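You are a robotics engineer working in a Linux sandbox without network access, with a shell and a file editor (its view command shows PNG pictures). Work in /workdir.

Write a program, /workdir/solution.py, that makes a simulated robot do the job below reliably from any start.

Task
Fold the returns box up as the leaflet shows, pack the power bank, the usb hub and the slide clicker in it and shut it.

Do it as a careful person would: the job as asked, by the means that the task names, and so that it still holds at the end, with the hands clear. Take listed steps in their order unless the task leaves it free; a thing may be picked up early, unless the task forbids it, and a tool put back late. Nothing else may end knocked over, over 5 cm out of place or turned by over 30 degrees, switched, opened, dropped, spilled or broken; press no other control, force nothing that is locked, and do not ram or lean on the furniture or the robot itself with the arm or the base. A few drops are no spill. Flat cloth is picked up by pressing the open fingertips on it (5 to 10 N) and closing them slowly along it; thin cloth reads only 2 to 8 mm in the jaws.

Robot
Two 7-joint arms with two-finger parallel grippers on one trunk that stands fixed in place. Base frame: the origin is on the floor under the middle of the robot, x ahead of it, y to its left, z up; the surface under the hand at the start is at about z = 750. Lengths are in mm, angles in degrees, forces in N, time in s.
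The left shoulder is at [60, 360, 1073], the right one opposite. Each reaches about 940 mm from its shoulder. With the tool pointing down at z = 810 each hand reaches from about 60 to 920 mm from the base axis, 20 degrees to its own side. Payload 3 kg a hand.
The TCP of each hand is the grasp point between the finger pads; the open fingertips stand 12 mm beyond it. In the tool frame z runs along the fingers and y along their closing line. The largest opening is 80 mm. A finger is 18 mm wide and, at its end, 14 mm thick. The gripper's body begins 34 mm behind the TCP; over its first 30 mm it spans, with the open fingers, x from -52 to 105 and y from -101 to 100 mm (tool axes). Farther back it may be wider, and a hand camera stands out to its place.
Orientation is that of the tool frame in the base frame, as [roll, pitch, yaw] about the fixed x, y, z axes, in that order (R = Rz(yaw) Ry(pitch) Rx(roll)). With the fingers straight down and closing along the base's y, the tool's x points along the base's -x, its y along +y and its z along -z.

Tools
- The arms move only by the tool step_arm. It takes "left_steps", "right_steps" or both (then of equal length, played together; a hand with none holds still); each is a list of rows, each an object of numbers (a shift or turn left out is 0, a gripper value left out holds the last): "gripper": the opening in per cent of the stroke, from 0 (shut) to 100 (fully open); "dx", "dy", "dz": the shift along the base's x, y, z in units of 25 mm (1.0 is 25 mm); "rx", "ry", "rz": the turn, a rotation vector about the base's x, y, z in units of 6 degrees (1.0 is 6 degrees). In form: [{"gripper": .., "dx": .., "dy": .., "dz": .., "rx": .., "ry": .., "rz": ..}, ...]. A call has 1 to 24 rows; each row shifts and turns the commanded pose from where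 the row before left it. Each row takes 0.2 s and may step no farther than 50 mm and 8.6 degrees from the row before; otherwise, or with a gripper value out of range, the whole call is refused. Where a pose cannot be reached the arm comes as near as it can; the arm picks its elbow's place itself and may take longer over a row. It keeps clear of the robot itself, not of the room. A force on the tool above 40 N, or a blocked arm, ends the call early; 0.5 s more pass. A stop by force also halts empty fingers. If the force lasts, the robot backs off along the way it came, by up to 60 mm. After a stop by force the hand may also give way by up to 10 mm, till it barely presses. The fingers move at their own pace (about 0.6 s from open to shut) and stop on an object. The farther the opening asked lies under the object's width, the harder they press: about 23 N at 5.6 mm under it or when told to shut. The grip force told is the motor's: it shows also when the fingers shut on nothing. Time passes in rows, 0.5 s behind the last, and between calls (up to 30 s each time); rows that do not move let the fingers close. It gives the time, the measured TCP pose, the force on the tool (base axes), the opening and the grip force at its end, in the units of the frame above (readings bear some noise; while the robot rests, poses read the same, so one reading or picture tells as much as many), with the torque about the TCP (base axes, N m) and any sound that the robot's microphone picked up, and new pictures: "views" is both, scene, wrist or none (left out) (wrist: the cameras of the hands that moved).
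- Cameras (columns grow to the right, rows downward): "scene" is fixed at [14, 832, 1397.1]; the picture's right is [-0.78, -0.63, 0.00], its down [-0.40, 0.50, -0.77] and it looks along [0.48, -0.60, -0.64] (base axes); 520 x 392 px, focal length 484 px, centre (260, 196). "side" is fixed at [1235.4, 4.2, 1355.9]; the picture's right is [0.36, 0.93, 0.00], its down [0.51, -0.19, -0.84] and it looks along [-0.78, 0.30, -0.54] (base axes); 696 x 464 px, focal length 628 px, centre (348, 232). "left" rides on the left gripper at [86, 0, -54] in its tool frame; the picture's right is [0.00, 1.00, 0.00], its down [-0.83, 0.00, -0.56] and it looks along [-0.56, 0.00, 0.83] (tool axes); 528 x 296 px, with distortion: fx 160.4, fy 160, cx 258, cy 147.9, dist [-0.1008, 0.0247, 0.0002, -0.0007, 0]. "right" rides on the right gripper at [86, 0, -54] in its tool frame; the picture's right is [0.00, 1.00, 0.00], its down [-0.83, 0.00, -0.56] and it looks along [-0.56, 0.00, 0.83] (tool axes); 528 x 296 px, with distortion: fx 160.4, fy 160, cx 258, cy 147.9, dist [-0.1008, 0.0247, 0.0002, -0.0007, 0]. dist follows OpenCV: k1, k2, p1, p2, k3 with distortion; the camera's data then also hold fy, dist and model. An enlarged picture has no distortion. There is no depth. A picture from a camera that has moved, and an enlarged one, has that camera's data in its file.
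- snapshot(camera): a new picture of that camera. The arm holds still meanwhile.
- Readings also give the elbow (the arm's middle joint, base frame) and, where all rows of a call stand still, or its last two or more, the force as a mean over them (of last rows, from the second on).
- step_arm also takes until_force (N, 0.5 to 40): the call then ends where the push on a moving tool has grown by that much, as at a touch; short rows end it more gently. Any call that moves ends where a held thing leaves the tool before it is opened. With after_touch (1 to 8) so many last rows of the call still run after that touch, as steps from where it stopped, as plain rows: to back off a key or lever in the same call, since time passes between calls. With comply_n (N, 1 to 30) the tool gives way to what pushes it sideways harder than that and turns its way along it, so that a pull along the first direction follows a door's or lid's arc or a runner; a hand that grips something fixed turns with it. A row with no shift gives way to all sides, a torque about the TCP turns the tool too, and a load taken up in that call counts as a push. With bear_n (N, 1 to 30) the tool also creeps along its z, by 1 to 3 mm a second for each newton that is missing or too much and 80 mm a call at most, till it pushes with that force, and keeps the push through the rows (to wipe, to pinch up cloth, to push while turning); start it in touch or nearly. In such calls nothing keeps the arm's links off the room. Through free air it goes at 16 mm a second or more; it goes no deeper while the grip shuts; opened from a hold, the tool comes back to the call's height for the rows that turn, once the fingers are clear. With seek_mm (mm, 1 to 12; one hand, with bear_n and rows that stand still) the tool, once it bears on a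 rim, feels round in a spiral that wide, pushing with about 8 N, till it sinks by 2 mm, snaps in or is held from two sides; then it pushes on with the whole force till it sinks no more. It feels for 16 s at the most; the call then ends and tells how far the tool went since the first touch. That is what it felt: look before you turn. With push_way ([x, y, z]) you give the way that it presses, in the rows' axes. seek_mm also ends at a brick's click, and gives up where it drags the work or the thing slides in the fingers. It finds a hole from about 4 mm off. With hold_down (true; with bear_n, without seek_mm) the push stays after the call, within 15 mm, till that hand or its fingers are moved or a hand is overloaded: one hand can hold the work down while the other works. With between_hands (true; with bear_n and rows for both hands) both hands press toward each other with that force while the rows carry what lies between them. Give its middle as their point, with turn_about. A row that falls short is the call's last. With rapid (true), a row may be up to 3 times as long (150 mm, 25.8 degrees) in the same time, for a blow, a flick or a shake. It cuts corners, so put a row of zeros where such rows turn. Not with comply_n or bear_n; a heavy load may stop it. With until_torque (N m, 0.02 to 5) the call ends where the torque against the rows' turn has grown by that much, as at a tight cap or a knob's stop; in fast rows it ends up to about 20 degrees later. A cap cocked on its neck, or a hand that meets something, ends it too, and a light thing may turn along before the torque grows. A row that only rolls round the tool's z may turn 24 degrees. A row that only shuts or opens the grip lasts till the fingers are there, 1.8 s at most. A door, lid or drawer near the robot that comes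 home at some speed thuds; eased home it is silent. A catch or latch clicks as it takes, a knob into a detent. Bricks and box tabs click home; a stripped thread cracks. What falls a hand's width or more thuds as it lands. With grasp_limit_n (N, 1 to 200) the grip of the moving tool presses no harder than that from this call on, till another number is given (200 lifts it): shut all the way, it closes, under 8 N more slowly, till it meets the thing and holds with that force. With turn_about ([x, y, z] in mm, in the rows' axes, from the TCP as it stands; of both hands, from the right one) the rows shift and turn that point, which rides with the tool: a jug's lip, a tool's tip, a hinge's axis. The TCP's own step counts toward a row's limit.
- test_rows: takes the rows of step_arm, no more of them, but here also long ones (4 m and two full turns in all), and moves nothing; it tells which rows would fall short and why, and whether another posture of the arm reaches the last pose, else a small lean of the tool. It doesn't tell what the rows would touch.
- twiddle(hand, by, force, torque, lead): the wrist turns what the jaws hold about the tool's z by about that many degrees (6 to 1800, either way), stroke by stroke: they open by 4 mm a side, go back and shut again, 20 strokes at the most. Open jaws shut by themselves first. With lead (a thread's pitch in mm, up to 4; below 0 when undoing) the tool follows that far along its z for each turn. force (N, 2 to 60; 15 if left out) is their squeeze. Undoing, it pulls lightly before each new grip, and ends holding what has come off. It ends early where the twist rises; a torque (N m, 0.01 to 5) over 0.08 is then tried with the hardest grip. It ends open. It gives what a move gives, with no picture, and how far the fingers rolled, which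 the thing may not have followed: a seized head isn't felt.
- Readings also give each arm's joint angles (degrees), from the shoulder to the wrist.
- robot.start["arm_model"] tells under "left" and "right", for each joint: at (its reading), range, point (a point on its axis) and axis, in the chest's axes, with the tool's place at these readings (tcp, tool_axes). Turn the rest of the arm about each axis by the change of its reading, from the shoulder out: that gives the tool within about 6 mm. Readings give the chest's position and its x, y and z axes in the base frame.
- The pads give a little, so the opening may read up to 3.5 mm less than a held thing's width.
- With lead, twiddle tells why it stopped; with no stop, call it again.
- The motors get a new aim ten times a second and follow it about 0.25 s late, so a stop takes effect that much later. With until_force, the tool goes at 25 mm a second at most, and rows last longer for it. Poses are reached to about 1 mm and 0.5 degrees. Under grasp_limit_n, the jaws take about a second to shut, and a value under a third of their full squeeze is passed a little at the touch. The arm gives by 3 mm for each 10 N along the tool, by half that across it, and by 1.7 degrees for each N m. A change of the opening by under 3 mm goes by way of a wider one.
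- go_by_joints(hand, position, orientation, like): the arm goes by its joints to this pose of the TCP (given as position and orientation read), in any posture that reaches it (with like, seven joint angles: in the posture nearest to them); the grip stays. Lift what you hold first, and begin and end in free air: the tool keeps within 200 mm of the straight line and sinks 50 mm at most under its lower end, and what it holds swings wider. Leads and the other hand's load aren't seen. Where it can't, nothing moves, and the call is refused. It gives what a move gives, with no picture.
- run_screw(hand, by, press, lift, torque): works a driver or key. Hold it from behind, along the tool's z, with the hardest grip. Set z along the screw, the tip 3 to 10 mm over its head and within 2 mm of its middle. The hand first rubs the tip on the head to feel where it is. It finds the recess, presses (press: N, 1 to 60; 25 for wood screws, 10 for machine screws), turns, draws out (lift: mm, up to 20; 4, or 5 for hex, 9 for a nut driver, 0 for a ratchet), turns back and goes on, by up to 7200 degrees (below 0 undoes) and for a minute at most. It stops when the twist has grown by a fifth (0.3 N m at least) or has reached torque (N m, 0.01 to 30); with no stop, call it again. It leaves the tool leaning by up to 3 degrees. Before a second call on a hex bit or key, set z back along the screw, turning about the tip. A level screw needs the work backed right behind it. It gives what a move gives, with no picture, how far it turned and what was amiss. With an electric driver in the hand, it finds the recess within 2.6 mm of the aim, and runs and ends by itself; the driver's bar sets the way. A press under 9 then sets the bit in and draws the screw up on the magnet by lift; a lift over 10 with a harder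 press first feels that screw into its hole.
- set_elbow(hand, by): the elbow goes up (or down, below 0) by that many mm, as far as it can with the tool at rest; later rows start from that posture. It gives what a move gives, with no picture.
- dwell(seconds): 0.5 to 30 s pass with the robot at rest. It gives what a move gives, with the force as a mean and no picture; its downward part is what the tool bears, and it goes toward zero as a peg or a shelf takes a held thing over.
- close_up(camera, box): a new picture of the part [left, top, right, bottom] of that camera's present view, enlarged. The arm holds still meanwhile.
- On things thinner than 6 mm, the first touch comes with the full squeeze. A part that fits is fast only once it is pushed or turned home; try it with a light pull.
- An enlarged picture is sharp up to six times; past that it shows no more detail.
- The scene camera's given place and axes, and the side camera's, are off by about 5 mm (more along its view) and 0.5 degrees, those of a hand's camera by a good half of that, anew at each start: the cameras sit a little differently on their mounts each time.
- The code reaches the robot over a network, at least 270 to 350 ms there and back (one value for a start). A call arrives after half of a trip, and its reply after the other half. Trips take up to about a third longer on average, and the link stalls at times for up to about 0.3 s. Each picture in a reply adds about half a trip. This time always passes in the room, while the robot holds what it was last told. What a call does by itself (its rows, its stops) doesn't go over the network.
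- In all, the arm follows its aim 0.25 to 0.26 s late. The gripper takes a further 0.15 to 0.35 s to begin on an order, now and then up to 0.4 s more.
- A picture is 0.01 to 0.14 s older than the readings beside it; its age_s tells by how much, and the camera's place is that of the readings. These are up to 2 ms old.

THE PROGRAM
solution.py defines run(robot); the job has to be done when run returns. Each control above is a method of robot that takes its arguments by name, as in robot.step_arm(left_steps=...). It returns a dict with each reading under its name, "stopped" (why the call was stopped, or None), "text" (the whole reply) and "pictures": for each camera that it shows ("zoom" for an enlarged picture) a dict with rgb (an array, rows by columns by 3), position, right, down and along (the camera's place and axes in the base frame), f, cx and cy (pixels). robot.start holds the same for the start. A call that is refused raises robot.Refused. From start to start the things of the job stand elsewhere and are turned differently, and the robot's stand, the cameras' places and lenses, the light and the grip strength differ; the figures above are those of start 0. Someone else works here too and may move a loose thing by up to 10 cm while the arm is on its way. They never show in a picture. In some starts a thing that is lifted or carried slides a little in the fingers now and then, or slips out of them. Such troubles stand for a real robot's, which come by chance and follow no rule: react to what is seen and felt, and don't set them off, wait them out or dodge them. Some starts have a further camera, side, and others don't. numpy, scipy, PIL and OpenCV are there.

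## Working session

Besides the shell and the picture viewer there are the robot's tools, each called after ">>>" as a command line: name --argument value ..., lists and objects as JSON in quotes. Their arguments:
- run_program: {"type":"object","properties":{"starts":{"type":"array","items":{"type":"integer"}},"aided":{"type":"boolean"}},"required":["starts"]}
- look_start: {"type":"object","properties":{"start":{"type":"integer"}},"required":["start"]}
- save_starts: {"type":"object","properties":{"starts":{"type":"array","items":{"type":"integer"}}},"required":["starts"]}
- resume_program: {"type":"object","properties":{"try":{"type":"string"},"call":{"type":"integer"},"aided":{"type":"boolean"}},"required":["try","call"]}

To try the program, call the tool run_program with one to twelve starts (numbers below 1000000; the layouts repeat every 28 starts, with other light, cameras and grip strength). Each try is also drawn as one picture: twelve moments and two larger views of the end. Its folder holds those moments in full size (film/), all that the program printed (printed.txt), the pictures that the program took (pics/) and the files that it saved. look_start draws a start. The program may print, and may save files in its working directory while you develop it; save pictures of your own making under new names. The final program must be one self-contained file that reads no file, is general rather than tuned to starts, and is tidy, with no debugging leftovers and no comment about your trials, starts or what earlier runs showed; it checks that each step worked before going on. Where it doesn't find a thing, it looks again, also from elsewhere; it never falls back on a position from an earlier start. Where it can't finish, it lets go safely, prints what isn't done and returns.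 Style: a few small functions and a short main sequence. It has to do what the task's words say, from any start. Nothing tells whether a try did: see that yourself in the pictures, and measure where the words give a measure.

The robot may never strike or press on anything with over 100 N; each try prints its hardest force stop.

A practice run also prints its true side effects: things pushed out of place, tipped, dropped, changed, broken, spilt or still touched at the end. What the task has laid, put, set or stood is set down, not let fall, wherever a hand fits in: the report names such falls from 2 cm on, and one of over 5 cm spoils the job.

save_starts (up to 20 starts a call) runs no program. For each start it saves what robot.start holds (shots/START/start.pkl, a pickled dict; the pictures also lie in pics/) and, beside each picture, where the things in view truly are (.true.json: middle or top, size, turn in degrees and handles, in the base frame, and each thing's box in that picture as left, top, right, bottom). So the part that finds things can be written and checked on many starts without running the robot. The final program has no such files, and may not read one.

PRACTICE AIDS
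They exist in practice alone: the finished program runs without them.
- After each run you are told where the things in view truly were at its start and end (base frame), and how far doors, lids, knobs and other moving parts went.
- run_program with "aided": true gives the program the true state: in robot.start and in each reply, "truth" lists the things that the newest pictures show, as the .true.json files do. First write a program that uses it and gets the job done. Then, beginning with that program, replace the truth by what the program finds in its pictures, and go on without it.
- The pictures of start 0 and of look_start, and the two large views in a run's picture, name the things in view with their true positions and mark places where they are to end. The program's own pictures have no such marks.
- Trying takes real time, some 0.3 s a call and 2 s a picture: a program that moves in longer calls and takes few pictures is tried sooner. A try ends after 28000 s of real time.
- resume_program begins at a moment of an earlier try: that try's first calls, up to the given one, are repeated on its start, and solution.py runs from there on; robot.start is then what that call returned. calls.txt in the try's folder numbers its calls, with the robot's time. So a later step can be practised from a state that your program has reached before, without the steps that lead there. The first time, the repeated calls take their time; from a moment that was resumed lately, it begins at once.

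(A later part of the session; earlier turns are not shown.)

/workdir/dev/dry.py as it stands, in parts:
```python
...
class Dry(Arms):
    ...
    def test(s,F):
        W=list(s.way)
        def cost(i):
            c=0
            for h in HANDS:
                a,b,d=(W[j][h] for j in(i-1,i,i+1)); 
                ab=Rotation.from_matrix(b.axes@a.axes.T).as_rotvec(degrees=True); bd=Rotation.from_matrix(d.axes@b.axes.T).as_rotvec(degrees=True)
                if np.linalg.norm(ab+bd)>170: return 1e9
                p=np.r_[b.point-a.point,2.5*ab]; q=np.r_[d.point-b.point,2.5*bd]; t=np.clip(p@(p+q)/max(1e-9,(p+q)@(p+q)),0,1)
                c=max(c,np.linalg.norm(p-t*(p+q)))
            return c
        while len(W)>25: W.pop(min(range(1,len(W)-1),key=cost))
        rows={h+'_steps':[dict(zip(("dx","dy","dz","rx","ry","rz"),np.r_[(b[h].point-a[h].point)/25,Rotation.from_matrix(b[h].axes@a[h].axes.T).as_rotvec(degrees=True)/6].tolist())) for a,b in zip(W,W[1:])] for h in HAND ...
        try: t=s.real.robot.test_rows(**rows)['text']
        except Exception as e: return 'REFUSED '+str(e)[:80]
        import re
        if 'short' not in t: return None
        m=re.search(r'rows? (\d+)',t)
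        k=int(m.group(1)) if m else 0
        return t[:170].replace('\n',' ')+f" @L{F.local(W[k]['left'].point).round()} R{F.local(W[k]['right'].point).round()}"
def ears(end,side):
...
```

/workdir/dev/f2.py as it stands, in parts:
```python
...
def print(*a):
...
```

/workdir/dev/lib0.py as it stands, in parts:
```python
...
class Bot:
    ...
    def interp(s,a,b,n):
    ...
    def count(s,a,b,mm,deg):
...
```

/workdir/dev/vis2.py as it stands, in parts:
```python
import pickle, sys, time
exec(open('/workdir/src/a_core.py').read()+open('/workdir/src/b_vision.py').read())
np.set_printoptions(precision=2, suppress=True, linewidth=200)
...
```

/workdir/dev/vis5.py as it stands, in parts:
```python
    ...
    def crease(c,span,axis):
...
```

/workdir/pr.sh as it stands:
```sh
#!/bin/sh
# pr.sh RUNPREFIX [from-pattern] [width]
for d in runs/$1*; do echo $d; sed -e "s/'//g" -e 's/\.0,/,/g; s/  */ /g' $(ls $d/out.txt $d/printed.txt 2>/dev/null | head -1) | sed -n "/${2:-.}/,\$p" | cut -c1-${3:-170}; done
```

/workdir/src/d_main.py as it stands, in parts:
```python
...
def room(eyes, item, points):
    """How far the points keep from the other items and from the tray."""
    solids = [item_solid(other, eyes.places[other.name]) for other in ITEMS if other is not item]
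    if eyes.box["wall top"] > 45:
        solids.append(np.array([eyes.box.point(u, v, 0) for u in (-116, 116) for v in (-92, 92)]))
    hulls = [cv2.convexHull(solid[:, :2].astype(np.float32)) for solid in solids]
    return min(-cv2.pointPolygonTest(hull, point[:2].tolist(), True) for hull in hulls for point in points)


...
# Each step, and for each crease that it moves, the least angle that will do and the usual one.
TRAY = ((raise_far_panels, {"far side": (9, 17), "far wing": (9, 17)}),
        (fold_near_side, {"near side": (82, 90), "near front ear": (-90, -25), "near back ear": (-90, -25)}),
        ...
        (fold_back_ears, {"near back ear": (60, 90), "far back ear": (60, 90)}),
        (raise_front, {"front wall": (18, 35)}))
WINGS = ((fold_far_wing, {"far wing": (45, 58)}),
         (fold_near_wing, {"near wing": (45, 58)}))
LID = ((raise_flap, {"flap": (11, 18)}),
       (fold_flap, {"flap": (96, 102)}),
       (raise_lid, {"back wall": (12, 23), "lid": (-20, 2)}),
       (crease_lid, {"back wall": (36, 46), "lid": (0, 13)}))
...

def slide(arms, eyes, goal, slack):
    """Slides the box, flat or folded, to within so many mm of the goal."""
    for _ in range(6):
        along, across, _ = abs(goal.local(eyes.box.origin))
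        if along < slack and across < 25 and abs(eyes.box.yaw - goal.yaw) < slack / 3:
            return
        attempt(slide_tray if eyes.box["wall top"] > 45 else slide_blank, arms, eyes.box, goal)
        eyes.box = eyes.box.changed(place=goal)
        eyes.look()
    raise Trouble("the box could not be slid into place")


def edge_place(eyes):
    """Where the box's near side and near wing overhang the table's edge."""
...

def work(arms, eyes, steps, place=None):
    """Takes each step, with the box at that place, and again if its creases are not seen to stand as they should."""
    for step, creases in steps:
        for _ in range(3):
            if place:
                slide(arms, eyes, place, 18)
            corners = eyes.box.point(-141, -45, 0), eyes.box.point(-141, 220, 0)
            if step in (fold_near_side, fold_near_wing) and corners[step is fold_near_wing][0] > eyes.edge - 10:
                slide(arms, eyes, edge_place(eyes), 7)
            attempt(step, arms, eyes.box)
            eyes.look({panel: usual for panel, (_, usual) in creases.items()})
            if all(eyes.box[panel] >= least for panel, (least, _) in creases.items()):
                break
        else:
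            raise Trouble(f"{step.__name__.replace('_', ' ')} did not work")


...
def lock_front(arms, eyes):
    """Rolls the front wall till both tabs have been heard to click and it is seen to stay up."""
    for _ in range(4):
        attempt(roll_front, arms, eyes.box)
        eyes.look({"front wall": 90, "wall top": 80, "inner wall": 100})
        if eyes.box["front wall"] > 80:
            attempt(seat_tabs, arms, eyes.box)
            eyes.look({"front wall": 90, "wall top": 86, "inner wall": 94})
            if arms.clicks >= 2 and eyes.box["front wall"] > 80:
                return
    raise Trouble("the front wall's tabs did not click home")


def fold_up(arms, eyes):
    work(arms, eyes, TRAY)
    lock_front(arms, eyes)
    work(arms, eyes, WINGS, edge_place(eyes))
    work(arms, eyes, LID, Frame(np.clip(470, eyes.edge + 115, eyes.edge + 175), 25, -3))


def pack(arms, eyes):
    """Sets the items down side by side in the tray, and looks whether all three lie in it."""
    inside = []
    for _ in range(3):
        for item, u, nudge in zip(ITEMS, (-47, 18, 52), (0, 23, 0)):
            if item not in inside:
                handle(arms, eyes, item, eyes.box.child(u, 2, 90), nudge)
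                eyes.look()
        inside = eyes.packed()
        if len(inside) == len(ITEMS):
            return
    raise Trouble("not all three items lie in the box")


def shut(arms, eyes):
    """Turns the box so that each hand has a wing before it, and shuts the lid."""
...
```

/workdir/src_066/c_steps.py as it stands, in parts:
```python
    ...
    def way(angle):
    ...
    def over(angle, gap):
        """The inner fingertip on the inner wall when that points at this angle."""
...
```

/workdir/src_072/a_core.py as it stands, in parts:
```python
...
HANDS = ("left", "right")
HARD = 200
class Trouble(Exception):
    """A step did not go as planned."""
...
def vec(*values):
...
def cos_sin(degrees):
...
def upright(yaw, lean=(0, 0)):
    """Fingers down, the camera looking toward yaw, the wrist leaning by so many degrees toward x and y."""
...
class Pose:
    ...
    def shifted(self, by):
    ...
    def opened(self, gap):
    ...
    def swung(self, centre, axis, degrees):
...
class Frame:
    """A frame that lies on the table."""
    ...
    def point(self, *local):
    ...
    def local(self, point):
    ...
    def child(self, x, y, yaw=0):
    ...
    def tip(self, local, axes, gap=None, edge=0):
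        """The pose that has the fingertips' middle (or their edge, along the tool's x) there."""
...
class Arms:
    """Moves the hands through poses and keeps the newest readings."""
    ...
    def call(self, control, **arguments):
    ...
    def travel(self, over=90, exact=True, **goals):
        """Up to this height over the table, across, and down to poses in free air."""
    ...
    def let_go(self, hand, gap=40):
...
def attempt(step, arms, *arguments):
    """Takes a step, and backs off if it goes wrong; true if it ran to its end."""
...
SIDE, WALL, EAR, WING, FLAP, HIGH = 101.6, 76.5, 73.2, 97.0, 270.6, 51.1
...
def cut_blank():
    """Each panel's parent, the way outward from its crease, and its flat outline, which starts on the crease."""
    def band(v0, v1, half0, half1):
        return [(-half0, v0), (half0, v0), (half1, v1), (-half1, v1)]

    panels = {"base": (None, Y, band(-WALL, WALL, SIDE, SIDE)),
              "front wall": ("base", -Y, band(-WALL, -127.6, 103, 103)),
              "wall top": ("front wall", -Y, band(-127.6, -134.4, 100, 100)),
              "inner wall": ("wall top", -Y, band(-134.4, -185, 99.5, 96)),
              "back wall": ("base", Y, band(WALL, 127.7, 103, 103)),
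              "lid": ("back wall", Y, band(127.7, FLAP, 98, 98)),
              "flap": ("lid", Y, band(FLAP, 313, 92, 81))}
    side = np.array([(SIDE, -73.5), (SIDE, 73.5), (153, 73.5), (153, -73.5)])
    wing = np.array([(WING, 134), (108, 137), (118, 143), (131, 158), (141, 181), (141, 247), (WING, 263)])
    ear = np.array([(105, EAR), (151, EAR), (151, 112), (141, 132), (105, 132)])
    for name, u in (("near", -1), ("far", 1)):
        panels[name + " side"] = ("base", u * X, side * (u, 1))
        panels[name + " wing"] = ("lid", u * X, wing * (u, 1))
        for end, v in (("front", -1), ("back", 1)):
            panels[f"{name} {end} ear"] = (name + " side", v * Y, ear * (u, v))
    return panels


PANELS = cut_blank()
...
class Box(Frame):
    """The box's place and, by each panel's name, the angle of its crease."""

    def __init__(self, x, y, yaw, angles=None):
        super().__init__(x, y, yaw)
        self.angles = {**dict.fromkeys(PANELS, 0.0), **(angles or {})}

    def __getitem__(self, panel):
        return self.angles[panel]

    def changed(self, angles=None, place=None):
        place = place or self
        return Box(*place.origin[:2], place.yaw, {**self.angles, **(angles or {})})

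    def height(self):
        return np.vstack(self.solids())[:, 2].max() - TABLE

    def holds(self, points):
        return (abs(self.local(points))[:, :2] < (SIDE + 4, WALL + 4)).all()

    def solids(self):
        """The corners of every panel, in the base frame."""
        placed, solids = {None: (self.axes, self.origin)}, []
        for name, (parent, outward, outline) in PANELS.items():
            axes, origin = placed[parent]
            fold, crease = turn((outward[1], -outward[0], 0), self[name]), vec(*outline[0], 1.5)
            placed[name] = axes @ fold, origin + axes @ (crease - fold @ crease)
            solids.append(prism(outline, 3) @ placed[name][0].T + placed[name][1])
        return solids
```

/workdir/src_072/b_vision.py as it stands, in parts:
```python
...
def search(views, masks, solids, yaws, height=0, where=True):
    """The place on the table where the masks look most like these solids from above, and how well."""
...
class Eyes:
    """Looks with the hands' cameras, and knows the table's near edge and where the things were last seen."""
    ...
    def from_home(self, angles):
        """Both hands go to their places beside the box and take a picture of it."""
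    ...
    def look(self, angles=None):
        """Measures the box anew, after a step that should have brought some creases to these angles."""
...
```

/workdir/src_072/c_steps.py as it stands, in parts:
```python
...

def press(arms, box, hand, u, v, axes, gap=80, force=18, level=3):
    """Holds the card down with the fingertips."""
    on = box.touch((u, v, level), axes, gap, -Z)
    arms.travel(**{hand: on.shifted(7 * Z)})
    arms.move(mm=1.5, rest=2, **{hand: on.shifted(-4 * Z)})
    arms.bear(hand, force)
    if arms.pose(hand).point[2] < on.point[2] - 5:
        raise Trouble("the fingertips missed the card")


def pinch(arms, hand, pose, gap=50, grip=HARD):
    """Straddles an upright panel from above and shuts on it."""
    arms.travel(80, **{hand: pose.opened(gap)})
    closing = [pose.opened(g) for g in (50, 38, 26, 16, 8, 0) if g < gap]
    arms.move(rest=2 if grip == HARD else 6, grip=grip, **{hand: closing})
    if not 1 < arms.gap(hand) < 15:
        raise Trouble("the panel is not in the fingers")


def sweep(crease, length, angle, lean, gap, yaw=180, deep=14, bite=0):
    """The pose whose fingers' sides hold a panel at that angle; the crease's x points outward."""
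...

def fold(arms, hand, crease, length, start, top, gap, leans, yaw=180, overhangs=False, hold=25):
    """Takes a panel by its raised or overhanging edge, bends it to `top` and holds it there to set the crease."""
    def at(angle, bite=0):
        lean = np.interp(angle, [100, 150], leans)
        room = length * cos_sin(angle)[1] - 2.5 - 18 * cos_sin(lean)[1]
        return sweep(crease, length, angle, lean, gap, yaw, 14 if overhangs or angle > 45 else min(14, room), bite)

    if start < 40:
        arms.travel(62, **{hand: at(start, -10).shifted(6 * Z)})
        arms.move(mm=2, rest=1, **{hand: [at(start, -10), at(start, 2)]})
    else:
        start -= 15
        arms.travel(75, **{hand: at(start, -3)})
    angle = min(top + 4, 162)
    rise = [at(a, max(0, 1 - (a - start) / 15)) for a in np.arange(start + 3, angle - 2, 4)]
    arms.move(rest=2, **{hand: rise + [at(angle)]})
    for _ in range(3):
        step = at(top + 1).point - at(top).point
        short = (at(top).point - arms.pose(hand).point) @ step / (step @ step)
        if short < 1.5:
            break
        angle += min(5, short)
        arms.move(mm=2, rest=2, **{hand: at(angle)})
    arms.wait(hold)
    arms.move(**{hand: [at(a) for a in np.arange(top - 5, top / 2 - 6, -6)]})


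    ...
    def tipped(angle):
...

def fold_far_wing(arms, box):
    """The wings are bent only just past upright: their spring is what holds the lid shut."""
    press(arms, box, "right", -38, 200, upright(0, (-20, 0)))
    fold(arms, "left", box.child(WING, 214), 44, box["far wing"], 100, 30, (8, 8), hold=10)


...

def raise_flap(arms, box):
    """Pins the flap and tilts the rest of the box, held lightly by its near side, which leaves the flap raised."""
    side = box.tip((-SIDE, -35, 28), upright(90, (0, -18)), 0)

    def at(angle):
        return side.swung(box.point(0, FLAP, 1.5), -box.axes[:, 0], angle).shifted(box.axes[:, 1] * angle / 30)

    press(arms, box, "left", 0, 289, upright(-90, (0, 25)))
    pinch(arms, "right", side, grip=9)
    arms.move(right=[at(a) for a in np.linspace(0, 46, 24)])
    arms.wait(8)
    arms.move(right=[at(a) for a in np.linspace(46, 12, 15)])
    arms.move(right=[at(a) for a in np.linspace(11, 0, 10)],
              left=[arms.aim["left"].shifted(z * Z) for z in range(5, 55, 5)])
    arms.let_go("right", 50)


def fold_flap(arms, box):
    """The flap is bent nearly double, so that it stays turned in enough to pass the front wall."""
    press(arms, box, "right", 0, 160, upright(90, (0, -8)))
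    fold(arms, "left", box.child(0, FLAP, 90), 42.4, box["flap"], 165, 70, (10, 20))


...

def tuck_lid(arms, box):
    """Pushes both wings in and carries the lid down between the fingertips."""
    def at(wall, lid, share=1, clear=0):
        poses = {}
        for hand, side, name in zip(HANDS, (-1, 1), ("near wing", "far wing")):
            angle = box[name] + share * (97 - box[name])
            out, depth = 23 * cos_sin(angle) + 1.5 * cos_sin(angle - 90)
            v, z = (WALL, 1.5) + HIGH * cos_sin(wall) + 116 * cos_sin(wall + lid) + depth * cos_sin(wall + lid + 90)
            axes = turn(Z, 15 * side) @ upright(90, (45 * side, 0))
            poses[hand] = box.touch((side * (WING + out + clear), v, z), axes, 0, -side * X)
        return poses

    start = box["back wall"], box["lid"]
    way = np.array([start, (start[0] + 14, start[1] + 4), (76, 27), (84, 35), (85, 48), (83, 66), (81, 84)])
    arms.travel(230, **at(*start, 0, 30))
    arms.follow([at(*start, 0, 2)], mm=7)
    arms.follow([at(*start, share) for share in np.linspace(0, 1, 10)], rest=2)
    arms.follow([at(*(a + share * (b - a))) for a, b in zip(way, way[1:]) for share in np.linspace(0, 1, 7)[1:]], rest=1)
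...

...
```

```bash
cd /workdir && python3 - <<'EOF'
import re
def sub(path, old, new):
    s = open(path).read()
    assert s.count(old) == 1, (path, old, s.count(old))
    open(path, "w").write(s.replace(old, new))

a, c, d = "src/a_core.py", "src/c_steps.py", "src/d_main.py"
sub(a, '"base": (None, Y, band(-WALL, WALL, SIDE, SIDE))', '"base": (None, -Y, band(WALL, -WALL, SIDE, SIDE))')
sub(a, '''    """The box's place and, by each panel's name, the angle of its crease."""''',
       '''    """The box's place and, by each panel's name, the angle of its crease; the base's is how far it is tipped back."""''')
sub(a, '''    def height(self):''', '''    def tipped(self):
        return self["base"] > 20

    def height(self):''')

sub(c, '''    arms.travel(**{hand: on.shifted(7 * Z)})
    arms.move(mm=1.5, rest=2, **{hand: on.shifted(-4 * Z)})''',
'''    if box.tipped():
        arms.travel(OVER_TIPPED, **{hand: on.shifted(35 * Z)})
        arms.move(mm=4, **{hand: on.shifted(7 * Z)})
    else:
        arms.travel(**{hand: on.shifted(7 * Z)})
    arms.move(mm=1.5, rest=2, **{hand: on.shifted(-4 * Z)})''')
sub(c, '''def press(arms''', '''OVER_TIPPED = 190


def press(arms''')
sub(c, '''def pinch(arms, hand, pose, gap=50, grip=HARD):''', '''def pinch(arms, hand, pose, gap=50, grip=HARD, over=80):''')
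sub(c, '''    arms.travel(80, **{hand: pose.opened(gap)})''', '''    arms.travel(over, **{hand: pose.opened(gap)})''')
sub(c, '''overhangs=False, hold=25):''', '''overhangs=False, hold=25, over=62):''')
sub(c, '''arms.travel(62, **{hand: at(start, -10)''', '''arms.travel(over, **{hand: at(start, -10)''')
sub(c, '''arms.travel(75, **{hand: at(start, -3)})''', '''arms.travel(over + 13, **{hand: at(start, -3)})''')

s = open(c).read()
i, j = s.index("def fold_far_wing"), s.index("def tuck_lid")
flap = s[s.index("def raise_flap"):s.index("def fold_flap")]
s = s[:i] + flap + '''def raise_back(arms, box):
    """Swings back wall and lid upright by the flap's raised edge, and lets them spring back."""
    def at(wall, lid, bite=0):
        v, z = HIGH * cos_sin(wall) + (FLAP - 127.7) * cos_sin(wall + lid)
        angle, lean = wall + lid + box["flap"], np.interp(wall, [0, 15], [12, 22])
        room = z + 42.4 * cos_sin(angle)[1] - 2.5 - 18 * cos_sin(lean)[1]
        return sweep(box.child(0, WALL + v, 90), 42.4, angle, lean, 80, deep=min(16, room), bite=bite).shifted(z * Z)

    wall, lid = box["back wall"], box["lid"]
    press(arms, box, "right", 0, -75, upright(90, (0, -40)), force=16, level=54)
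    arms.travel(box.height() + 10, left=at(wall, lid, -12).shifted(6 * Z))
    arms.move(mm=2, rest=1, left=[at(wall, lid, -12), at(wall, lid, 2.5)])
    rise = np.r_[0.3, 0.8, 1.5, 2.5, 4, 6, 9:90 - wall:4]
    arms.move(rest=2, left=[at(wall + a, max(lid, min(a, 9)), max(0, 2.5 - a / 20)) for a in rise] + [at(90, 14), at(90, 20)])
    arms.wait(20)
    arms.move(left=[at(a, 6) for a in np.linspace(90, 38, 14)] + [at(38, 6, -20)])
    arms.move(mm=10, right=arms.aim["right"].shifted(30 * Z), left=arms.aim["left"].shifted(70 * Z))


def rock(arms, box, tilt):
    """Holds the box lightly by its near side and rocks it on its back crease to that tilt."""
    def at(angle):
        return box.tip((-SIDE, -15, 32), upright(90, (0, -18)), 0).swung(box.point(0, WALL, 1.5), -box.axes[:, 0], angle)

    pinch(arms, "right", at(box["base"]), grip=9, over=OVER_TIPPED)
    arms.move(right=[at(a) for a in np.linspace(box["base"], tilt, 20)])
    arms.let_go("right", 50)


def fold_on_lid(arms, *how, **more):
    """Folds a panel of the held lid; the hands then rise slowly, so that the tipped box does not rock over."""
    fold(arms, *how, over=OVER_TIPPED, **more)
    arms.move(mm=3, **{hand: arms.aim[hand].shifted(24 * Z) for hand in HANDS})


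def fold_far_wing(arms, box):
    """The wings are bent only just past upright: their spring is what holds the lid shut."""
    press(arms, box, "right", -38, 222, upright(0, (-20, 0)), gap=60)
    fold_on_lid(arms, "left", box.child(WING, 214), 44, box["far wing"], 100, 30, (8, 8), hold=10)


def fold_near_wing(arms, box):
    press(arms, box, "left", 56, 262, upright(-90, (0, 22)), gap=24, force=20)
    fold_on_lid(arms, "right", box.child(-WING, 210, 180), 44, box["near wing"], 102, 20, (25, 25), overhangs=True, hold=10)


def fold_flap(arms, box):
    """The flap is bent nearly double, so that it stays turned in enough to pass the front wall."""
    press(arms, box, "right", 0, 160, upright(90, (0, -5)))
    fold_on_lid(arms, "left", box.child(0, FLAP, 90), 42.4, box["flap"], 165, 70, (10, 23))


# ---------------------------------------------------------------- shutting it

''' + s[j:]
open(c, "w").write(s)

s = open(d).read()
i, j = s.index("WINGS = "), s.index("SHUT = ")
s = s[:i] + '''BACK = ((raise_flap, {"flap": (11, 18)}),
        (raise_back, {"back wall": (36, 45), "lid": (-10, 7)}))
LID = ((fold_far_wing, {"far wing": (45, 58)}),
       (fold_near_wing, {"near wing": (45, 58)}),
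       (fold_flap, {"flap": (96, 102)}))
''' + s[j:]
open(d, "w").write(s)
sub(d, '''def slide(arms, eyes, goal, slack):''', '''def tip(arms, eyes, back):
    """Tips the box back, so that its lid lies on the table, or stands it on its base again."""
    for _ in range(4):
        if eyes.box.tipped() == back:
            return
        tilt = eyes.box["back wall"] + 0.75 * eyes.box["lid"] - 5 if back else 0
        attempt(rock, arms, eyes.box, tilt)
        eyes.look({"base": tilt})
    raise Trouble("the box could not be rocked over")


def slide(arms, eyes, goal, slack):''')
sub(d, '''        attempt(slide_tray if''', '''        tip(arms, eyes, False)
        attempt(slide_tray if''')
sub(d, '''            attempt(step, arms, eyes.box)
            eyes.look({panel: usual for panel, (_, usual) in creases.items()})''',
'''            tip(arms, eyes, steps is LID)
            attempt(step, arms, eyes.box)
            tilt = {"base": eyes.box["base"]} if steps is LID else {}
            eyes.look({panel: usual for panel, (_, usual) in creases.items()} | tilt)''')
sub(d, '''    work(arms, eyes, WINGS, edge_place(eyes))
    work(arms, eyes, LID, Frame(np.clip(470, eyes.edge + 115, eyes.edge + 175), 25, -3))
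''', '''    work(arms, eyes, BACK, inner_place(eyes))
    work(arms, eyes, LID, edge_place(eyes))
    tip(arms, eyes, False)
''')
sub(d, '''def work(arms''', '''def inner_place(eyes):
    """Where the whole box lies on the table, and not too near the robot."""
    return Frame(np.clip(470, eyes.edge + 115, eyes.edge + 175), 25, -3)


def work(arms''')
sub(d, '''    inside = []
''', '''    slide(arms, eyes, inner_place(eyes), 18)
    inside = []
''')
EOF
python3 --version; cat > dev/dry2.py <<'EOF'

class Dry(Arms):
    def __init__(s, real):
        s.aim = {h: real.pose(h) for h in HANDS}; s.way = [dict(s.aim)]; s.real = real; s.n = 0
    def move(s, mm=40, deg=8, rest=0, until=None, grip=None, **ways):
        ways = {h: w if isinstance(w, list) else [w] for h, w in ways.items()}
        for k in range(max(map(len, ways.values()))):
            for h, w in ways.items(): s.aim[h] = w[min(k, len(w) - 1)]
            s.way.append(dict(s.aim))
    def sync(s, *h): pass
    def wait(s, t): pass
    def pose(s, h): return s.aim[h].shifted(0 * Z)
    def force(s, h): s.n += 1; return vec(0, 0, 100 * s.n)
    def gap(s, h): return 3
    def test(s, F):
        W = list(s.way)
        def cost(i):
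            c = 0
            for h in HANDS:
                a, b, d = (W[j][h] for j in (i - 1, i, i + 1))
                ab = Rotation.from_matrix(b.axes @ a.axes.T).as_rotvec(degrees=True); bd = Rotation.from_matrix(d.axes @ b.axes.T).as_rotvec(degrees=True)
                if np.linalg.norm(ab + bd) > 170: return 1e9
                p = np.r_[b.point - a.point, 2.5 * ab]; q = np.r_[d.point - b.point, 2.5 * bd]; t = np.clip(p @ (p + q) / max(1e-9, (p + q) @ (p + q)), 0, 1)
                c = max(c, np.linalg.norm(p - t * (p + q)))
            return c
        while len(W) > 25: W.pop(min(range(1, len(W) - 1), key=cost))
        rows = {h + '_steps': [dict(zip(("dx", "dy", "dz", "rx", "ry", "rz"), np.r_[(b[h].point - a[h].point) / 25, Rotation.from_matrix(b[h].axes @ a[h].axes.T).as_rotvec(degrees=True) / 6].tolist())) for a, b in zip(W, W[1:])] for h in HANDS}
        try: t = s.real.robot.test_rows(**rows)['text']
        except Exception as e: return 'REFUSED ' + str(e)[:80]
        import re
        if 'short' not in t: return None
        m = re.search(r'rows? (\d+)', t); k = int(m.group(1)) if m else 0
        return t[:170].replace('\n', ' ') + f" @L{F.local(W[k]['left'].point).round()} R{F.local(W[k]['right'].point).round()}"

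def run(robot):
    arms = Arms(robot); eyes = Eyes(arms)
    tray = {k: 90 for k in PANELS if "side" in k or "ear " in k + " " and "wing" not in k or k in ("front wall", "wall top", "inner wall")}
    flat = {**tray, "flap": 18, "far wing": 17}; up = {**flat, "back wall": 45, "lid": 7}; over = {**up, "base": 45}
    jobs = [("raise_flap", raise_flap, flat), ("raise_back", raise_back, flat), ("tip", lambda a, b: rock(a, b, 45), up), ("untip", lambda a, b: rock(a, b, 0), over),
            ("fw", fold_far_wing, over), ("nw", fold_near_wing, over), ("flap", fold_flap, over)]
    for edge in (267, 290, 320, 370, 430, 480):
        eyes.edge = edge
        for name, place in (("edge", edge_place(eyes)), ("inner", inner_place(eyes))):
            eyes.box = Box(0, 0, 0).changed(over, place)
            eyes.from_home({})
            for n, job, angles in jobs[:2] if name == "inner" else jobs:
                d = Dry(arms); box = Box(0, 0, 0).changed(angles, place)
                try: job(d, box)
                except Trouble as t: print(n, t)
                r = d.test(box)
                if r: print(edge, name, n, r)
    print("done")
EOF
./mk.sh src/*.py dev/dry2.py
```

```text
Python 3.13.15
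```

>>> run_program --starts '[7]' --aided true

```text
start 7: the program ran to its end; ended at 158 s after 114 calls; force stops 0; side effects: none; picture: runs/073_start7/film.png
truly, at the start (base frame, mm): returns box middle [705.0, 333.0, 751.0], turned -4.0 degrees; power bank middle [700.0, 49.0, 760.0], turned 137.0 degrees; returns box inside top [705.0, 335.0, 753.0], turned -4.0 degrees; usb hub middle [683.0, -108.0, 759.0], turned 33.0 degrees; slide clicker middle [798.0, -98.0, 760.0], turned 151.0 degrees; returns box left back ear middle [586.0, 444.0, 751.0], turned to 0.0 degrees (shut 90.0, open 0.0); returns box left side middle [578.0, 343.0, 751.0], turned to 0.0 degrees (shut 90.0, open 0.0); returns box left lid wing middle [604.0, 544.0, 751.0], turned to 0.0 degrees (shut 90.0, open 0.0); returns box back wall middle [713.0, 435.0, 751.0], turned to -0.0 degrees (shut 90.0, open 0.0); returns box left front ear middle [570.0, 241.0, 751.0], turned to -0.0 degrees (shut 90.0, open 0.0); returns box lid middle [720.0, 532.0, 751.0], turned to 0.0 degrees (shut 90.0, open 0.0); returns box front wall middle [697.0, 231.0, 751.0], turned to -0.0 degrees (shut 90.0, open 0.0); returns box lid flap middle [727.0, 624.0, 751.0], turned to 0.0 degrees (shut 90.0, open 0.0); returns box wall top middle [695.0, 202.0, 751.0], turned to -0.0 degrees (shut 90.0, open 0.0); returns box inner wall middle [692.0, 174.0, 751.0], turned to -0.0 degrees (shut 90.0, open 0.0); returns box right back ear middle [839.0, 425.0, 751.0], turned to 0.0 degrees (shut 90.0, open 0.0)
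truly, at the end (base frame, mm): returns box middle [705.0, 333.0, 751.0], turned -4.0 degrees; power bank middle [700.0, 49.0, 760.0], turned 137.0 degrees; returns box inside top [705.0, 335.0, 753.0], turned -4.0 degrees; usb hub middle [683.0, -108.0, 759.0], turned 33.0 degrees; slide clicker middle [798.0, -98.0, 760.0], turned 151.0 degrees; returns box left back ear middle [586.0, 444.0, 751.0], turned to 0.0 degrees (shut 90.0, open 0.0); returns box left side middle [578.0, 343.0, 751.0], turned to 0.0 degrees (shut 90.0, open 0.0); returns box left lid wing middle [604.0, 544.0, 751.0], turned to 0.0 degrees (shut 90.0, open 0.0)
truly, parts that move: returns box left back ear turns from 90 (shut) to 0 (open) degrees: 0 at the start, 0 to 0 on the way, 0 at the end; returns box left side turns from 90 (shut) to 0 (open) degrees: 0 at the start, 0 to 0 on the way, 0 at the end; returns box left lid wing turns from 90 (shut) to 0 (open) degrees: 0 at the start, 0 to 0 on the way, 0 at the end; returns box back wall turns from 90 (shut) to 0 (open) degrees: -0 at the start, -0 to -0 on the way, -0 at the end; returns box left front ear turns from 90 (shut) to 0 (open) degrees: -0 at the start, -0 to -0 on the way, -0 at the end; returns box lid turns from 90 (shut) to 0 (open) degrees: 0 at the start, 0 to 0 on the way, 0 at the end; returns box front wall turns from 90 (shut) to 0 (open) degrees: -0 at the start, -0 to -0 on the way, -0 at the end; returns box lid flap turns from 90 (shut) to 0 (open) degrees: 0 at the start, 0 to 0 on the way, 0 at the end
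done
```

```bash
cd /workdir && sed -i 's/    work(arms, eyes, BACK, inner_place(eyes))/    work(arms, eyes, BACK, edge_place(eyes))/' src/d_main.py && cat > dev/o5.py <<'EOF'

_l2 = Eyes.look
def _l3(self, angles=None):
    _l2(self, angles)
    if TAG[0] in ('raise_back', 'rock', 'fold_far_wing', 'fold_near_wing', 'fold_flap') and T:
        self.arms.call('snapshot', camera='scene')
        S = dict(zip(PANELS, self.box.solids()))
        print('   errs', *[(k, (S[k].mean(0) - T[k]['centre'])) for k in ('lid', 'back wall', 'wall top') if k in T], 'bw', round(self.box['back wall']), T['back wall']['now'], 'lid', round(self.box['lid']), T['lid']['now'], 'true tilt', round(math.degrees(math.asin(np.clip((T['returns box']['centre'][2] - 751.5) / 76.5, -1, 1)))))
Eyes.look = _l3
_wait = Arms.wait
def _w(self, s):
    _wait(self, s)
    if TAG[0] in ('raise_back', 'fold_far_wing', 'fold_near_wing', 'fold_flap') and T:
        self.call('snapshot', camera='scene')
        if 'side' in self.robot.start['pictures']: self.call('snapshot', camera='side')
        print('   hold', N[0], self.force('left'), self.force('right'), {k: T[k]['now'] for k in ('back wall', 'lid', 'flap', 'near wing', 'far wing') if k in T}, 'z', T['returns box']['centre'][2])
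Arms.wait = _w
EOF
./mk.sh src/*.py dev/w2.py dev/o5.py dev/f2.py
```

```text
(no output)
```

>>> run_program --starts '[9,7,0]' --aided true

```text
start 9: the program ran to its end; ended at 955 s after 346 calls; force stops 0; side effects: none; picture: runs/074_start9/film.png
truly, at the start (base frame, mm): returns box middle [448.0, 176.0, 751.0], turned 24.0 degrees; power bank middle [367.0, -133.0, 760.0], turned 86.0 degrees; returns box inside top [447.0, 177.0, 753.0], turned 24.0 degrees; usb hub middle [468.0, -219.0, 759.0], turned -77.0 degrees; slide clicker middle [584.0, -98.0, 760.0], turned -168.0 degrees; returns box right side middle [564.0, 228.0, 751.0], turned to 0.0 degrees (shut 90.0, open 0.0); returns box right back ear middle [521.0, 321.0, 751.0], turned to 0.0 degrees (shut 90.0, open 0.0); returns box back wall middle [406.0, 269.0, 751.0], turned to -0.0 degrees (shut 90.0, open 0.0); returns box right front ear middle [606.0, 135.0, 751.0], turned to -0.0 degrees (shut 90.0, open 0.0); returns box front wall middle [490.0, 83.0, 751.0], turned to -0.0 degrees (shut 90.0, open 0.0); returns box right lid wing middle [470.0, 408.0, 751.0], turned to 0.0 degrees (shut 90.0, open 0.0); returns box inner wall middle [514.0, 31.0, 751.0], turned to -0.0 degrees (shut 90.0, open 0.0); returns box wall top middle [502.0, 56.0, 751.0], turned to -0.0 degrees (shut 90.0, open 0.0); returns box lid middle [365.0, 357.0, 751.0], turned to -0.0 degrees (shut 90.0, open 0.0); returns box left side middle [332.0, 123.0, 751.0], turned to 0.0 degrees (shut 90.0, open 0.0); returns box left front ear middle [375.0, 30.0, 751.0], turned to -0.0 degrees (shut 90.0, open 0.0)
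truly, at the end (base frame, mm): returns box middle [395.0, -15.0, 751.0], turned 1.0 degrees; power bank middle [382.0, -331.0, 760.0], turned 180.0 degrees; returns box inside top [395.0, -13.0, 753.0], turned 1.0 degrees; usb hub middle [469.0, -332.0, 759.0], turned -90.0 degrees; slide clicker middle [562.0, -334.0, 760.0], turned 180.0 degrees; returns box wall top middle [396.0, -88.0, 803.0], turned to 87.7 degrees (shut 90.0, open 0.0); returns box right front ear middle [469.0, -87.0, 777.0], turned to 89.6 degrees (shut 90.0, open 0.0); returns box right side middle [497.0, -13.0, 777.0], turned to 89.9 degrees (shut 90.0, open 0.0); returns box inner wall middle [396.0, -85.0, 778.0], turned to 91.4 degrees (shut 90.0, open 0.0); returns box front wall middle [396.0, -92.0, 777.0], turned to 89.4 degrees (shut 90.0, open 0.0); returns box right lid wing middle [509.0, 150.0, 843.0], turned to 16.3 degrees (shut 90.0, open 0.0); returns box right back ear middle [467.0, 60.0, 777.0], turned to 89.4 degrees (shut 90.0, open 0.0); returns box lid flap middle [392.0, 207.0, 908.0], turned to 22.5 degrees (shut 90.0, open 0.0); returns box left front ear middle [324.0, -89.0, 777.0], turned to 89.6 degrees (shut 90.0, open 0.0); returns box lid middle [393.0, 150.0, 837.0], turned to 4.7 degrees (shut 90.0, open 0.0); returns box back wall middle [394.0, 81.0, 768.0], turned to 41.4 degrees (shut 90.0, open 0.0)
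truly, parts that move: returns box right side turns from 90 (shut) to 0 (open) degrees: 0 at the start, 0 to 152.7 on the way, 89.9 at the end; returns box right back ear turns from 90 (shut) to 0 (open) degrees: 0 at the start, -52.1 to 150.8 on the way, 89.4 at the end; returns box back wall turns from 90 (shut) to 0 (open) degrees: -0 at the start, -0.9 to 43.6 on the way, 41.4 at the end; returns box right front ear turns from 90 (shut) to 0 (open) degrees: -0 at the start, -52.2 to 150.8 on the way, 89.6 at the end; returns box front wall turns from 90 (shut) to 0 (open) degrees: -0 at the start, -2.7 to 90.6 on the way, 89.4 at the end; returns box right lid wing turns from 90 (shut) to 0 (open) degrees: 0 at the start, -0.1 to 38.1 on the way, 16.3 at the end; returns box inner wall turns from 90 (shut) to 0 (open) degrees: -0 at the start, -0 to 111 on the way, 91.4 at the end; returns box wall top turns from 90 (shut) to 0 (open) degrees: -0 at the start, -0.2 to 98 on the way, 87.7 at the end
roll_front: stopped in row 18 (right hand): the held thing left the tool; the commanded pose is now the measured one
fold_up: the box is not to be seen as it should be
Not done: the box is not folded up, not packed, not shut.

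start 7: the program ran to its end; ended at 991 s after 355 calls; force stops 0; side effects: none; picture: runs/074_start7/film.png
truly, at the start (base frame, mm): returns box middle [705.0, 333.0, 751.0], turned -4.0 degrees; power bank middle [700.0, 49.0, 760.0], turned 137.0 degrees; returns box inside top [705.0, 335.0, 753.0], turned -4.0 degrees; usb hub middle [683.0, -108.0, 759.0], turned 33.0 degrees; slide clicker middle [798.0, -98.0, 760.0], turned 151.0 degrees; returns box left back ear middle [586.0, 444.0, 751.0], turned to 0.0 degrees (shut 90.0, open 0.0); returns box left side middle [578.0, 343.0, 751.0], turned to 0.0 degrees (shut 90.0, open 0.0); returns box left lid wing middle [604.0, 544.0, 751.0], turned to 0.0 degrees (shut 90.0, open 0.0); returns box back wall middle [713.0, 435.0, 751.0], turned to -0.0 degrees (shut 90.0, open 0.0); returns box left front ear middle [570.0, 241.0, 751.0], turned to -0.0 degrees (shut 90.0, open 0.0); returns box lid middle [720.0, 532.0, 751.0], turned to 0.0 degrees (shut 90.0, open 0.0); returns box front wall middle [697.0, 231.0, 751.0], turned to -0.0 degrees (shut 90.0, open 0.0); returns box lid flap middle [727.0, 624.0, 751.0], turned to 0.0 degrees (shut 90.0, open 0.0); returns box wall top middle [695.0, 202.0, 751.0], turned to -0.0 degrees (shut 90.0, open 0.0); returns box inner wall middle [692.0, 174.0, 751.0], turned to -0.0 degrees (shut 90.0, open 0.0); returns box right back ear middle [839.0, 425.0, 751.0], turned to 0.0 degrees (shut 90.0, open 0.0)
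truly, at the end (base frame, mm): returns box middle [567.0, 54.0, 751.0], turned 1.0 degrees; power bank middle [623.0, -330.0, 760.0], turned -180.0 degrees; returns box inside top [567.0, 56.0, 753.0], turned 1.0 degrees; usb hub middle [537.0, -330.0, 759.0], turned 90.0 degrees; slide clicker middle [712.0, -331.0, 760.0], turned -180.0 degrees; returns box lid flap middle [565.0, 271.0, 912.0], turned to 23.2 degrees (shut 90.0, open 0.0); returns box wall top middle [568.0, -19.0, 803.0], turned to 85.3 degrees (shut 90.0, open 0.0); returns box left front ear middle [496.0, -20.0, 777.0], turned to 89.6 degrees (shut 90.0, open 0.0); returns box front wall middle [568.0, -23.0, 777.0], turned to 89.5 degrees (shut 90.0, open 0.0); returns box inner wall middle [568.0, -16.0, 778.0], turned to 93.9 degrees (shut 90.0, open 0.0); returns box left side middle [466.0, 53.0, 777.0], turned to 90.1 degrees (shut 90.0, open 0.0); returns box right front ear middle [641.0, -19.0, 777.0], turned to 89.6 degrees (shut 90.0, open 0.0); returns box left lid wing middle [449.0, 217.0, 841.0], turned to 0.2 degrees (shut 90.0, open 0.0); returns box left back ear middle [494.0, 127.0, 777.0], turned to 89.3 degrees (shut 90.0, open 0.0); returns box lid middle [566.0, 216.0, 839.0], turned to 5.9 degrees (shut 90.0, open 0.0); returns box right side middle [669.0, 55.0, 777.0], turned to 89.1 degrees (shut 90.0, open 0.0)
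truly, parts that move: returns box left back ear turns from 90 (shut) to 0 (open) degrees: 0 at the start, -51.2 to 150.6 on the way, 89.3 at the end; returns box left side turns from 90 (shut) to 0 (open) degrees: 0 at the start, 0 to 152.5 on the way, 90.1 at the end; returns box left lid wing turns from 90 (shut) to 0 (open) degrees: 0 at the start, 0 to 0.2 on the way, 0.2 at the end; returns box back wall turns from 90 (shut) to 0 (open) degrees: -0 at the start, -1.1 to 43.7 on the way, 42.2 at the end; returns box left front ear turns from 90 (shut) to 0 (open) degrees: -0 at the start, -51.3 to 151 on the way, 89.6 at the end; returns box lid turns from 90 (shut) to 0 (open) degrees: 0 at the start, -0.1 to 19.5 on the way, 5.9 at the end; returns box front wall turns from 90 (shut) to 0 (open) degrees: -0 at the start, -0.7 to 90.5 on the way, 89.5 at the end; returns box lid flap turns from 90 (shut) to 0 (open) degrees: 0 at the start, 0 to 43.6 on the way, 23.2 at the end
fold_up: the box is not to be seen as it should be
Not done: the box is not folded up, not packed, not shut.

start 0: the program ran to its end; ended at 1209 s after 443 calls; force stops 3, the hardest at 42 N; side effects: none; picture: runs/074_start0/film.png
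truly, at the start (base frame, mm): returns box middle [491.0, 329.0, 751.0], turned -21.0 degrees; power bank middle [508.0, 2.0, 760.0], turned -39.0 degrees; returns box inside top [491.0, 331.0, 753.0], turned -21.0 degrees; usb hub middle [661.0, 117.0, 759.0], turned 81.0 degrees; slide clicker middle [629.0, 3.0, 760.0], turned -115.0 degrees; returns box left side middle [372.0, 376.0, 751.0], turned to 0.0 degrees (shut 90.0, open 0.0); returns box left back ear middle [410.0, 471.0, 751.0], turned to 0.0 degrees (shut 90.0, open 0.0); returns box back wall middle [528.0, 425.0, 751.0], turned to -0.0 degrees (shut 90.0, open 0.0); returns box left front ear middle [335.0, 281.0, 751.0], turned to -0.0 degrees (shut 90.0, open 0.0); returns box left lid wing middle [456.0, 560.0, 751.0], turned to 0.0 degrees (shut 90.0, open 0.0); returns box lid middle [564.0, 515.0, 751.0], turned to 0.0 degrees (shut 90.0, open 0.0); returns box front wall middle [453.0, 234.0, 751.0], turned to -0.0 degrees (shut 90.0, open 0.0); returns box right front ear middle [571.0, 188.0, 751.0], turned to -0.0 degrees (shut 90.0, open 0.0); returns box wall top middle [443.0, 207.0, 751.0], turned to -0.0 degrees (shut 90.0, open 0.0); returns box inner wall middle [432.0, 181.0, 751.0], turned to -0.0 degrees (shut 90.0, open 0.0); returns box right side middle [609.0, 283.0, 751.0], turned to 0.0 degrees (shut 90.0, open 0.0)
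truly, at the end (base frame, mm): returns box middle [445.0, 4.0, 799.0], turned 2.0 degrees; power bank middle [380.0, -322.0, 760.0], turned 0.0 degrees; returns box inside top [445.0, 6.0, 799.0], turned 2.0 degrees; usb hub middle [561.0, -322.0, 759.0], turned 90.0 degrees; slide clicker middle [470.0, -325.0, 760.0], turned 0.0 degrees; returns box wall top middle [446.0, -22.0, 885.0], turned to 85.9 degrees (shut 90.0, open 0.0); returns box front wall middle [446.0, -41.0, 866.0], turned to 89.5 degrees (shut 90.0, open 0.0); returns box inner wall middle [446.0, -35.0, 863.0], turned to 93.2 degrees (shut 90.0, open 0.0); returns box left front ear middle [374.0, -41.0, 864.0], turned to 89.6 degrees (shut 90.0, open 0.0); returns box right front ear middle [519.0, -35.0, 864.0], turned to 89.6 degrees (shut 90.0, open 0.0)
truly, parts that move: returns box left side turns from 90 (shut) to 0 (open) degrees: 0 at the start, 0 to 147.1 on the way, 89.8 at the end; returns box left back ear turns from 90 (shut) to 0 (open) degrees: 0 at the start, -29.1 to 151.6 on the way, 89.5 at the end; returns box back wall turns from 90 (shut) to 0 (open) degrees: -0 at the start, -0.5 to 43.7 on the way, 38.2 at the end; returns box left front ear turns from 90 (shut) to 0 (open) degrees: -0 at the start, -29.2 to 151.4 on the way, 89.6 at the end; returns box left lid wing turns from 90 (shut) to 0 (open) degrees: 0 at the start, 0 to 104.9 on the way, 61.3 at the end; returns box lid turns from 90 (shut) to 0 (open) degrees: 0 at the start, -0.1 to 17.3 on the way, 2.7 at the end; returns box front wall turns from 90 (shut) to 0 (open) degrees: -0 at the start, -1.7 to 90.5 on the way, 89.5 at the end; returns box right front ear turns from 90 (shut) to 0 (open) degrees: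 -0 at the start, -45.7 to 151.1 on the way, 89.6 at the end
raise_back: stopped in row 12 (right hand): the force on the tool passed its limit at 40 N (the readings are from after the stop);
fold_flap: stopped in row 10 (left hand): the force on the tool passed its limit at 42 N (the readings are from after the stop); t
fold_flap: stopped in row 3 (left hand): the force on the tool passed its limit at 41 N (the readings are from after the stop); th
fold_up: fold flap did not work
Not done: the box is not folded up, not packed, not shut.
```

```bash
cd /workdir && ./pr.sh 074 "^seat_tabs" 230 | grep -v "^ hover\|^carry"
```

```text
runs/074_start0
seat_tabs 261 734 [439.7 0.6] 1.2 err [-0.3 -0.4] fw:88/89 wt:82/85 iw:98/94 clk 2
raise_flap 279 786 [440.7 0.8] 1.0 err [-0.3 -0.2] flap:18/18 clk 2
raise_back: stopped in row 12 (right hand): the force on the tool passed its limit at 40 N (the readings are from after the stop); the commanded pose is now the measured one
raise_back 294 819 [441.5 -0.5] 1.2 err [-0.5 -0.5] bw:-0/-0 lid:-0/0 clk 2
 errs (lid, array([ 0.5, -0.4, 0.1])) (back wall, array([ 0.4, -2.4, -0.5])) (wall top, array([ 0. , -1. , 0.1])) bw 0 -0.0 lid 0 0.0 true tilt 0
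 hold 307 [1.1 0.9 0.5] [-1.3 -0.9 16.2] {back wall: -0, lid: 17.3, flap: 27, near wing: 0.2, far wing: 15.9} z 752.0
raise_back 314 880 [442. -0.6] 1.2 err [-1. -0.6] bw:46/-0 lid:4/6 clk 2
 errs (lid, array([-0.2, -1.9, 1.4])) (back wall, array([ 0.1, -8.2, 17.8])) (wall top, array([-0.5, -1.1, 0.1])) bw 46 -0.0 lid 4 5.6 true tilt 0
rock 326 907 [438.7 -0.4] 1.2 err [ 0.7 -21.4] base:44/0 clk 2
 errs (lid, array([ -4.3, 38.3, -81.1])) (back wall, array([-0.3, -1.4, 1.3])) (wall top, array([-0.3, 1.2, 2.5])) bw 46 42.9 lid 4 5.6 true tilt 43
 hold 341 [ 2.5 0.5 -0.4] [-2.8 -5. 19.1] {back wall: 42.4, lid: 2.6, flap: 23.4, near wing: 0.3, far wing: 102.9} z 808.0
fold_far_wing 348 963 [438.2 -7.1] 0.8 err [ -0.8 -28.1] base:45/0 fw:65/60 clk 2
 errs (lid, array([ 0.3, -8.2, 3.3])) (back wall, array([-0.3, -9. , 0.9])) (wall top, array([-0.9, -2.7, 4.4])) bw 46 42.0 lid 4 2.5 true tilt 42
 hold 362 [ 0.8 -1.8 17.1] [-3.1 0.6 0.1] {back wall: 41.5, lid: 2.3, flap: 23.3, near wing: 104.9, far wing: 60.2} z 807.0
fold_near_wing 369 1018 [441.2 -9.5] 1.5 err [ 0.2 -29.5] base:44/0 nw:64/62 clk 2
 errs (lid, array([ 1. , -10.7, 4.8])) (back wall, array([ -0.5, -10.4, 1. ])) (wall top, array([-1. , -2.6, 5.1])) bw 46 41.3 lid 4 2.3 true tilt 41
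fold_flap: stopped in row 10 (left hand): the force on the tool passed its limit at 42 N (the readings are from after the stop); the commanded pose is now the measured one
fold_flap 388 1060 [443.4 -21.8] 1.7 err [ -0.6 -26.8] base:42/0 flap:-4/20 clk 2
 errs (lid, array([ -0.4, -10.5, 10. ])) (back wall, array([-0.5, -9.8, 2.1])) (wall top, array([-1.5, -3. , 4.9])) bw 46 38.9 lid 4 2.4 true tilt 39
 hold 406 [-2.2 4.5 24.7] [-0.9 -5.2 15.7] {back wall: 38.9, lid: 1.9, flap: 172, near wing: 61.4, far wing: 60.1} z 803.0
fold_flap 413 1139 [442.7 -30. ] 1.6 err [ -1.3 -34. ] base:43/0 flap:9/104 clk 2
 errs (lid, array([ 0.2, -17.4, 6.3])) (back wall, array([ -1.1, -17.9, 1.5])) (wall top, array([-2.4, -5.9, 7.7])) bw 46 38.5 lid 4 2.5 true tilt 38
fold_flap: stopped in row 3 (left hand): the force on the tool passed its limit at 41 N (the readings are from after the stop); the commanded pose is now the measured one
fold_flap 438 1198 [443.4 -30.6] 1.5 err [ -1.6 -34.6] base:43/0 flap:8/104 clk 2
 errs (lid, array([ 0.2, -19.1, 6.7])) (back wall, array([ -1.3, -18.6, 1.6])) (wall top, array([-2.6, -7.2, 7.4])) bw 46 38.2 lid 4 2.7 true tilt 38
fold_up: fold flap did not work
Not done: the box is not folded up, not packed, not shut.
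runs/074_start7
seat_tabs 276 785 [580.4 58.5] 0.7 err [1.4 0.5] fw:90/89 wt:81/86 iw:99/93 clk 2
raise_flap 294 839 [581.8 58.7] 0.5 err [ 1.8 -0.3] flap:17/18 clk 2
 hold 306 [0.4 0.1 2. ] [-0.5 -1.6 15.2] {back wall: -0, lid: 17.6, flap: 27.2, near wing: 0.2, far wing: 15.2} z 751.0
raise_back 313 902 [582.4 57.6] 0.5 err [ 1.4 -0.4] bw:43/44 lid:8/7 clk 2
 errs (lid, array([ 1. , -1.2, 0.5])) (back wall, array([ 1.6, -0.3, 0. ])) (wall top, array([1.1, 0.4, 0.1])) bw 43 43.7 lid 8 6.6 true tilt 0
slide_tray 325 926 [565.3 57.1] 0.4 err [1.3 4.1] clk 2
fold_up: the box is not to be seen as it should be
Not done: the box is not folded up, not packed, not shut.
runs/074_start9
seat_tabs 268 760 [394.4 -12.3] 0.8 err [-0.6 1.7] fw:89/89 wt:86/88 iw:94/92 clk 2
raise_flap 285 811 [396.1 -12.1] 0.8 err [0.1 1.9] flap:18/17 clk 2
 hold 298 [0.9 0.4 0.2] [-1.8 0. 17.2] {back wall: -0, lid: 16.9, flap: 26.9, near wing: 0.2, far wing: 16.2} z 751.0
raise_back 305 874 [396.4 -12. ] 0.9 err [-0.6 2. ] bw:47/44 lid:1/5 clk 2
 errs (lid, array([-1.1, 0.1, 1.1])) (back wall, array([-1.1, 0.9, 1.2])) (wall top, array([-0.4, 2.1, -0.1])) bw 47 43.6 lid 1 5.2 true tilt 0
fold_up: the box is not to be seen as it should be
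Not done: the box is not folded up, not packed, not shut.
```

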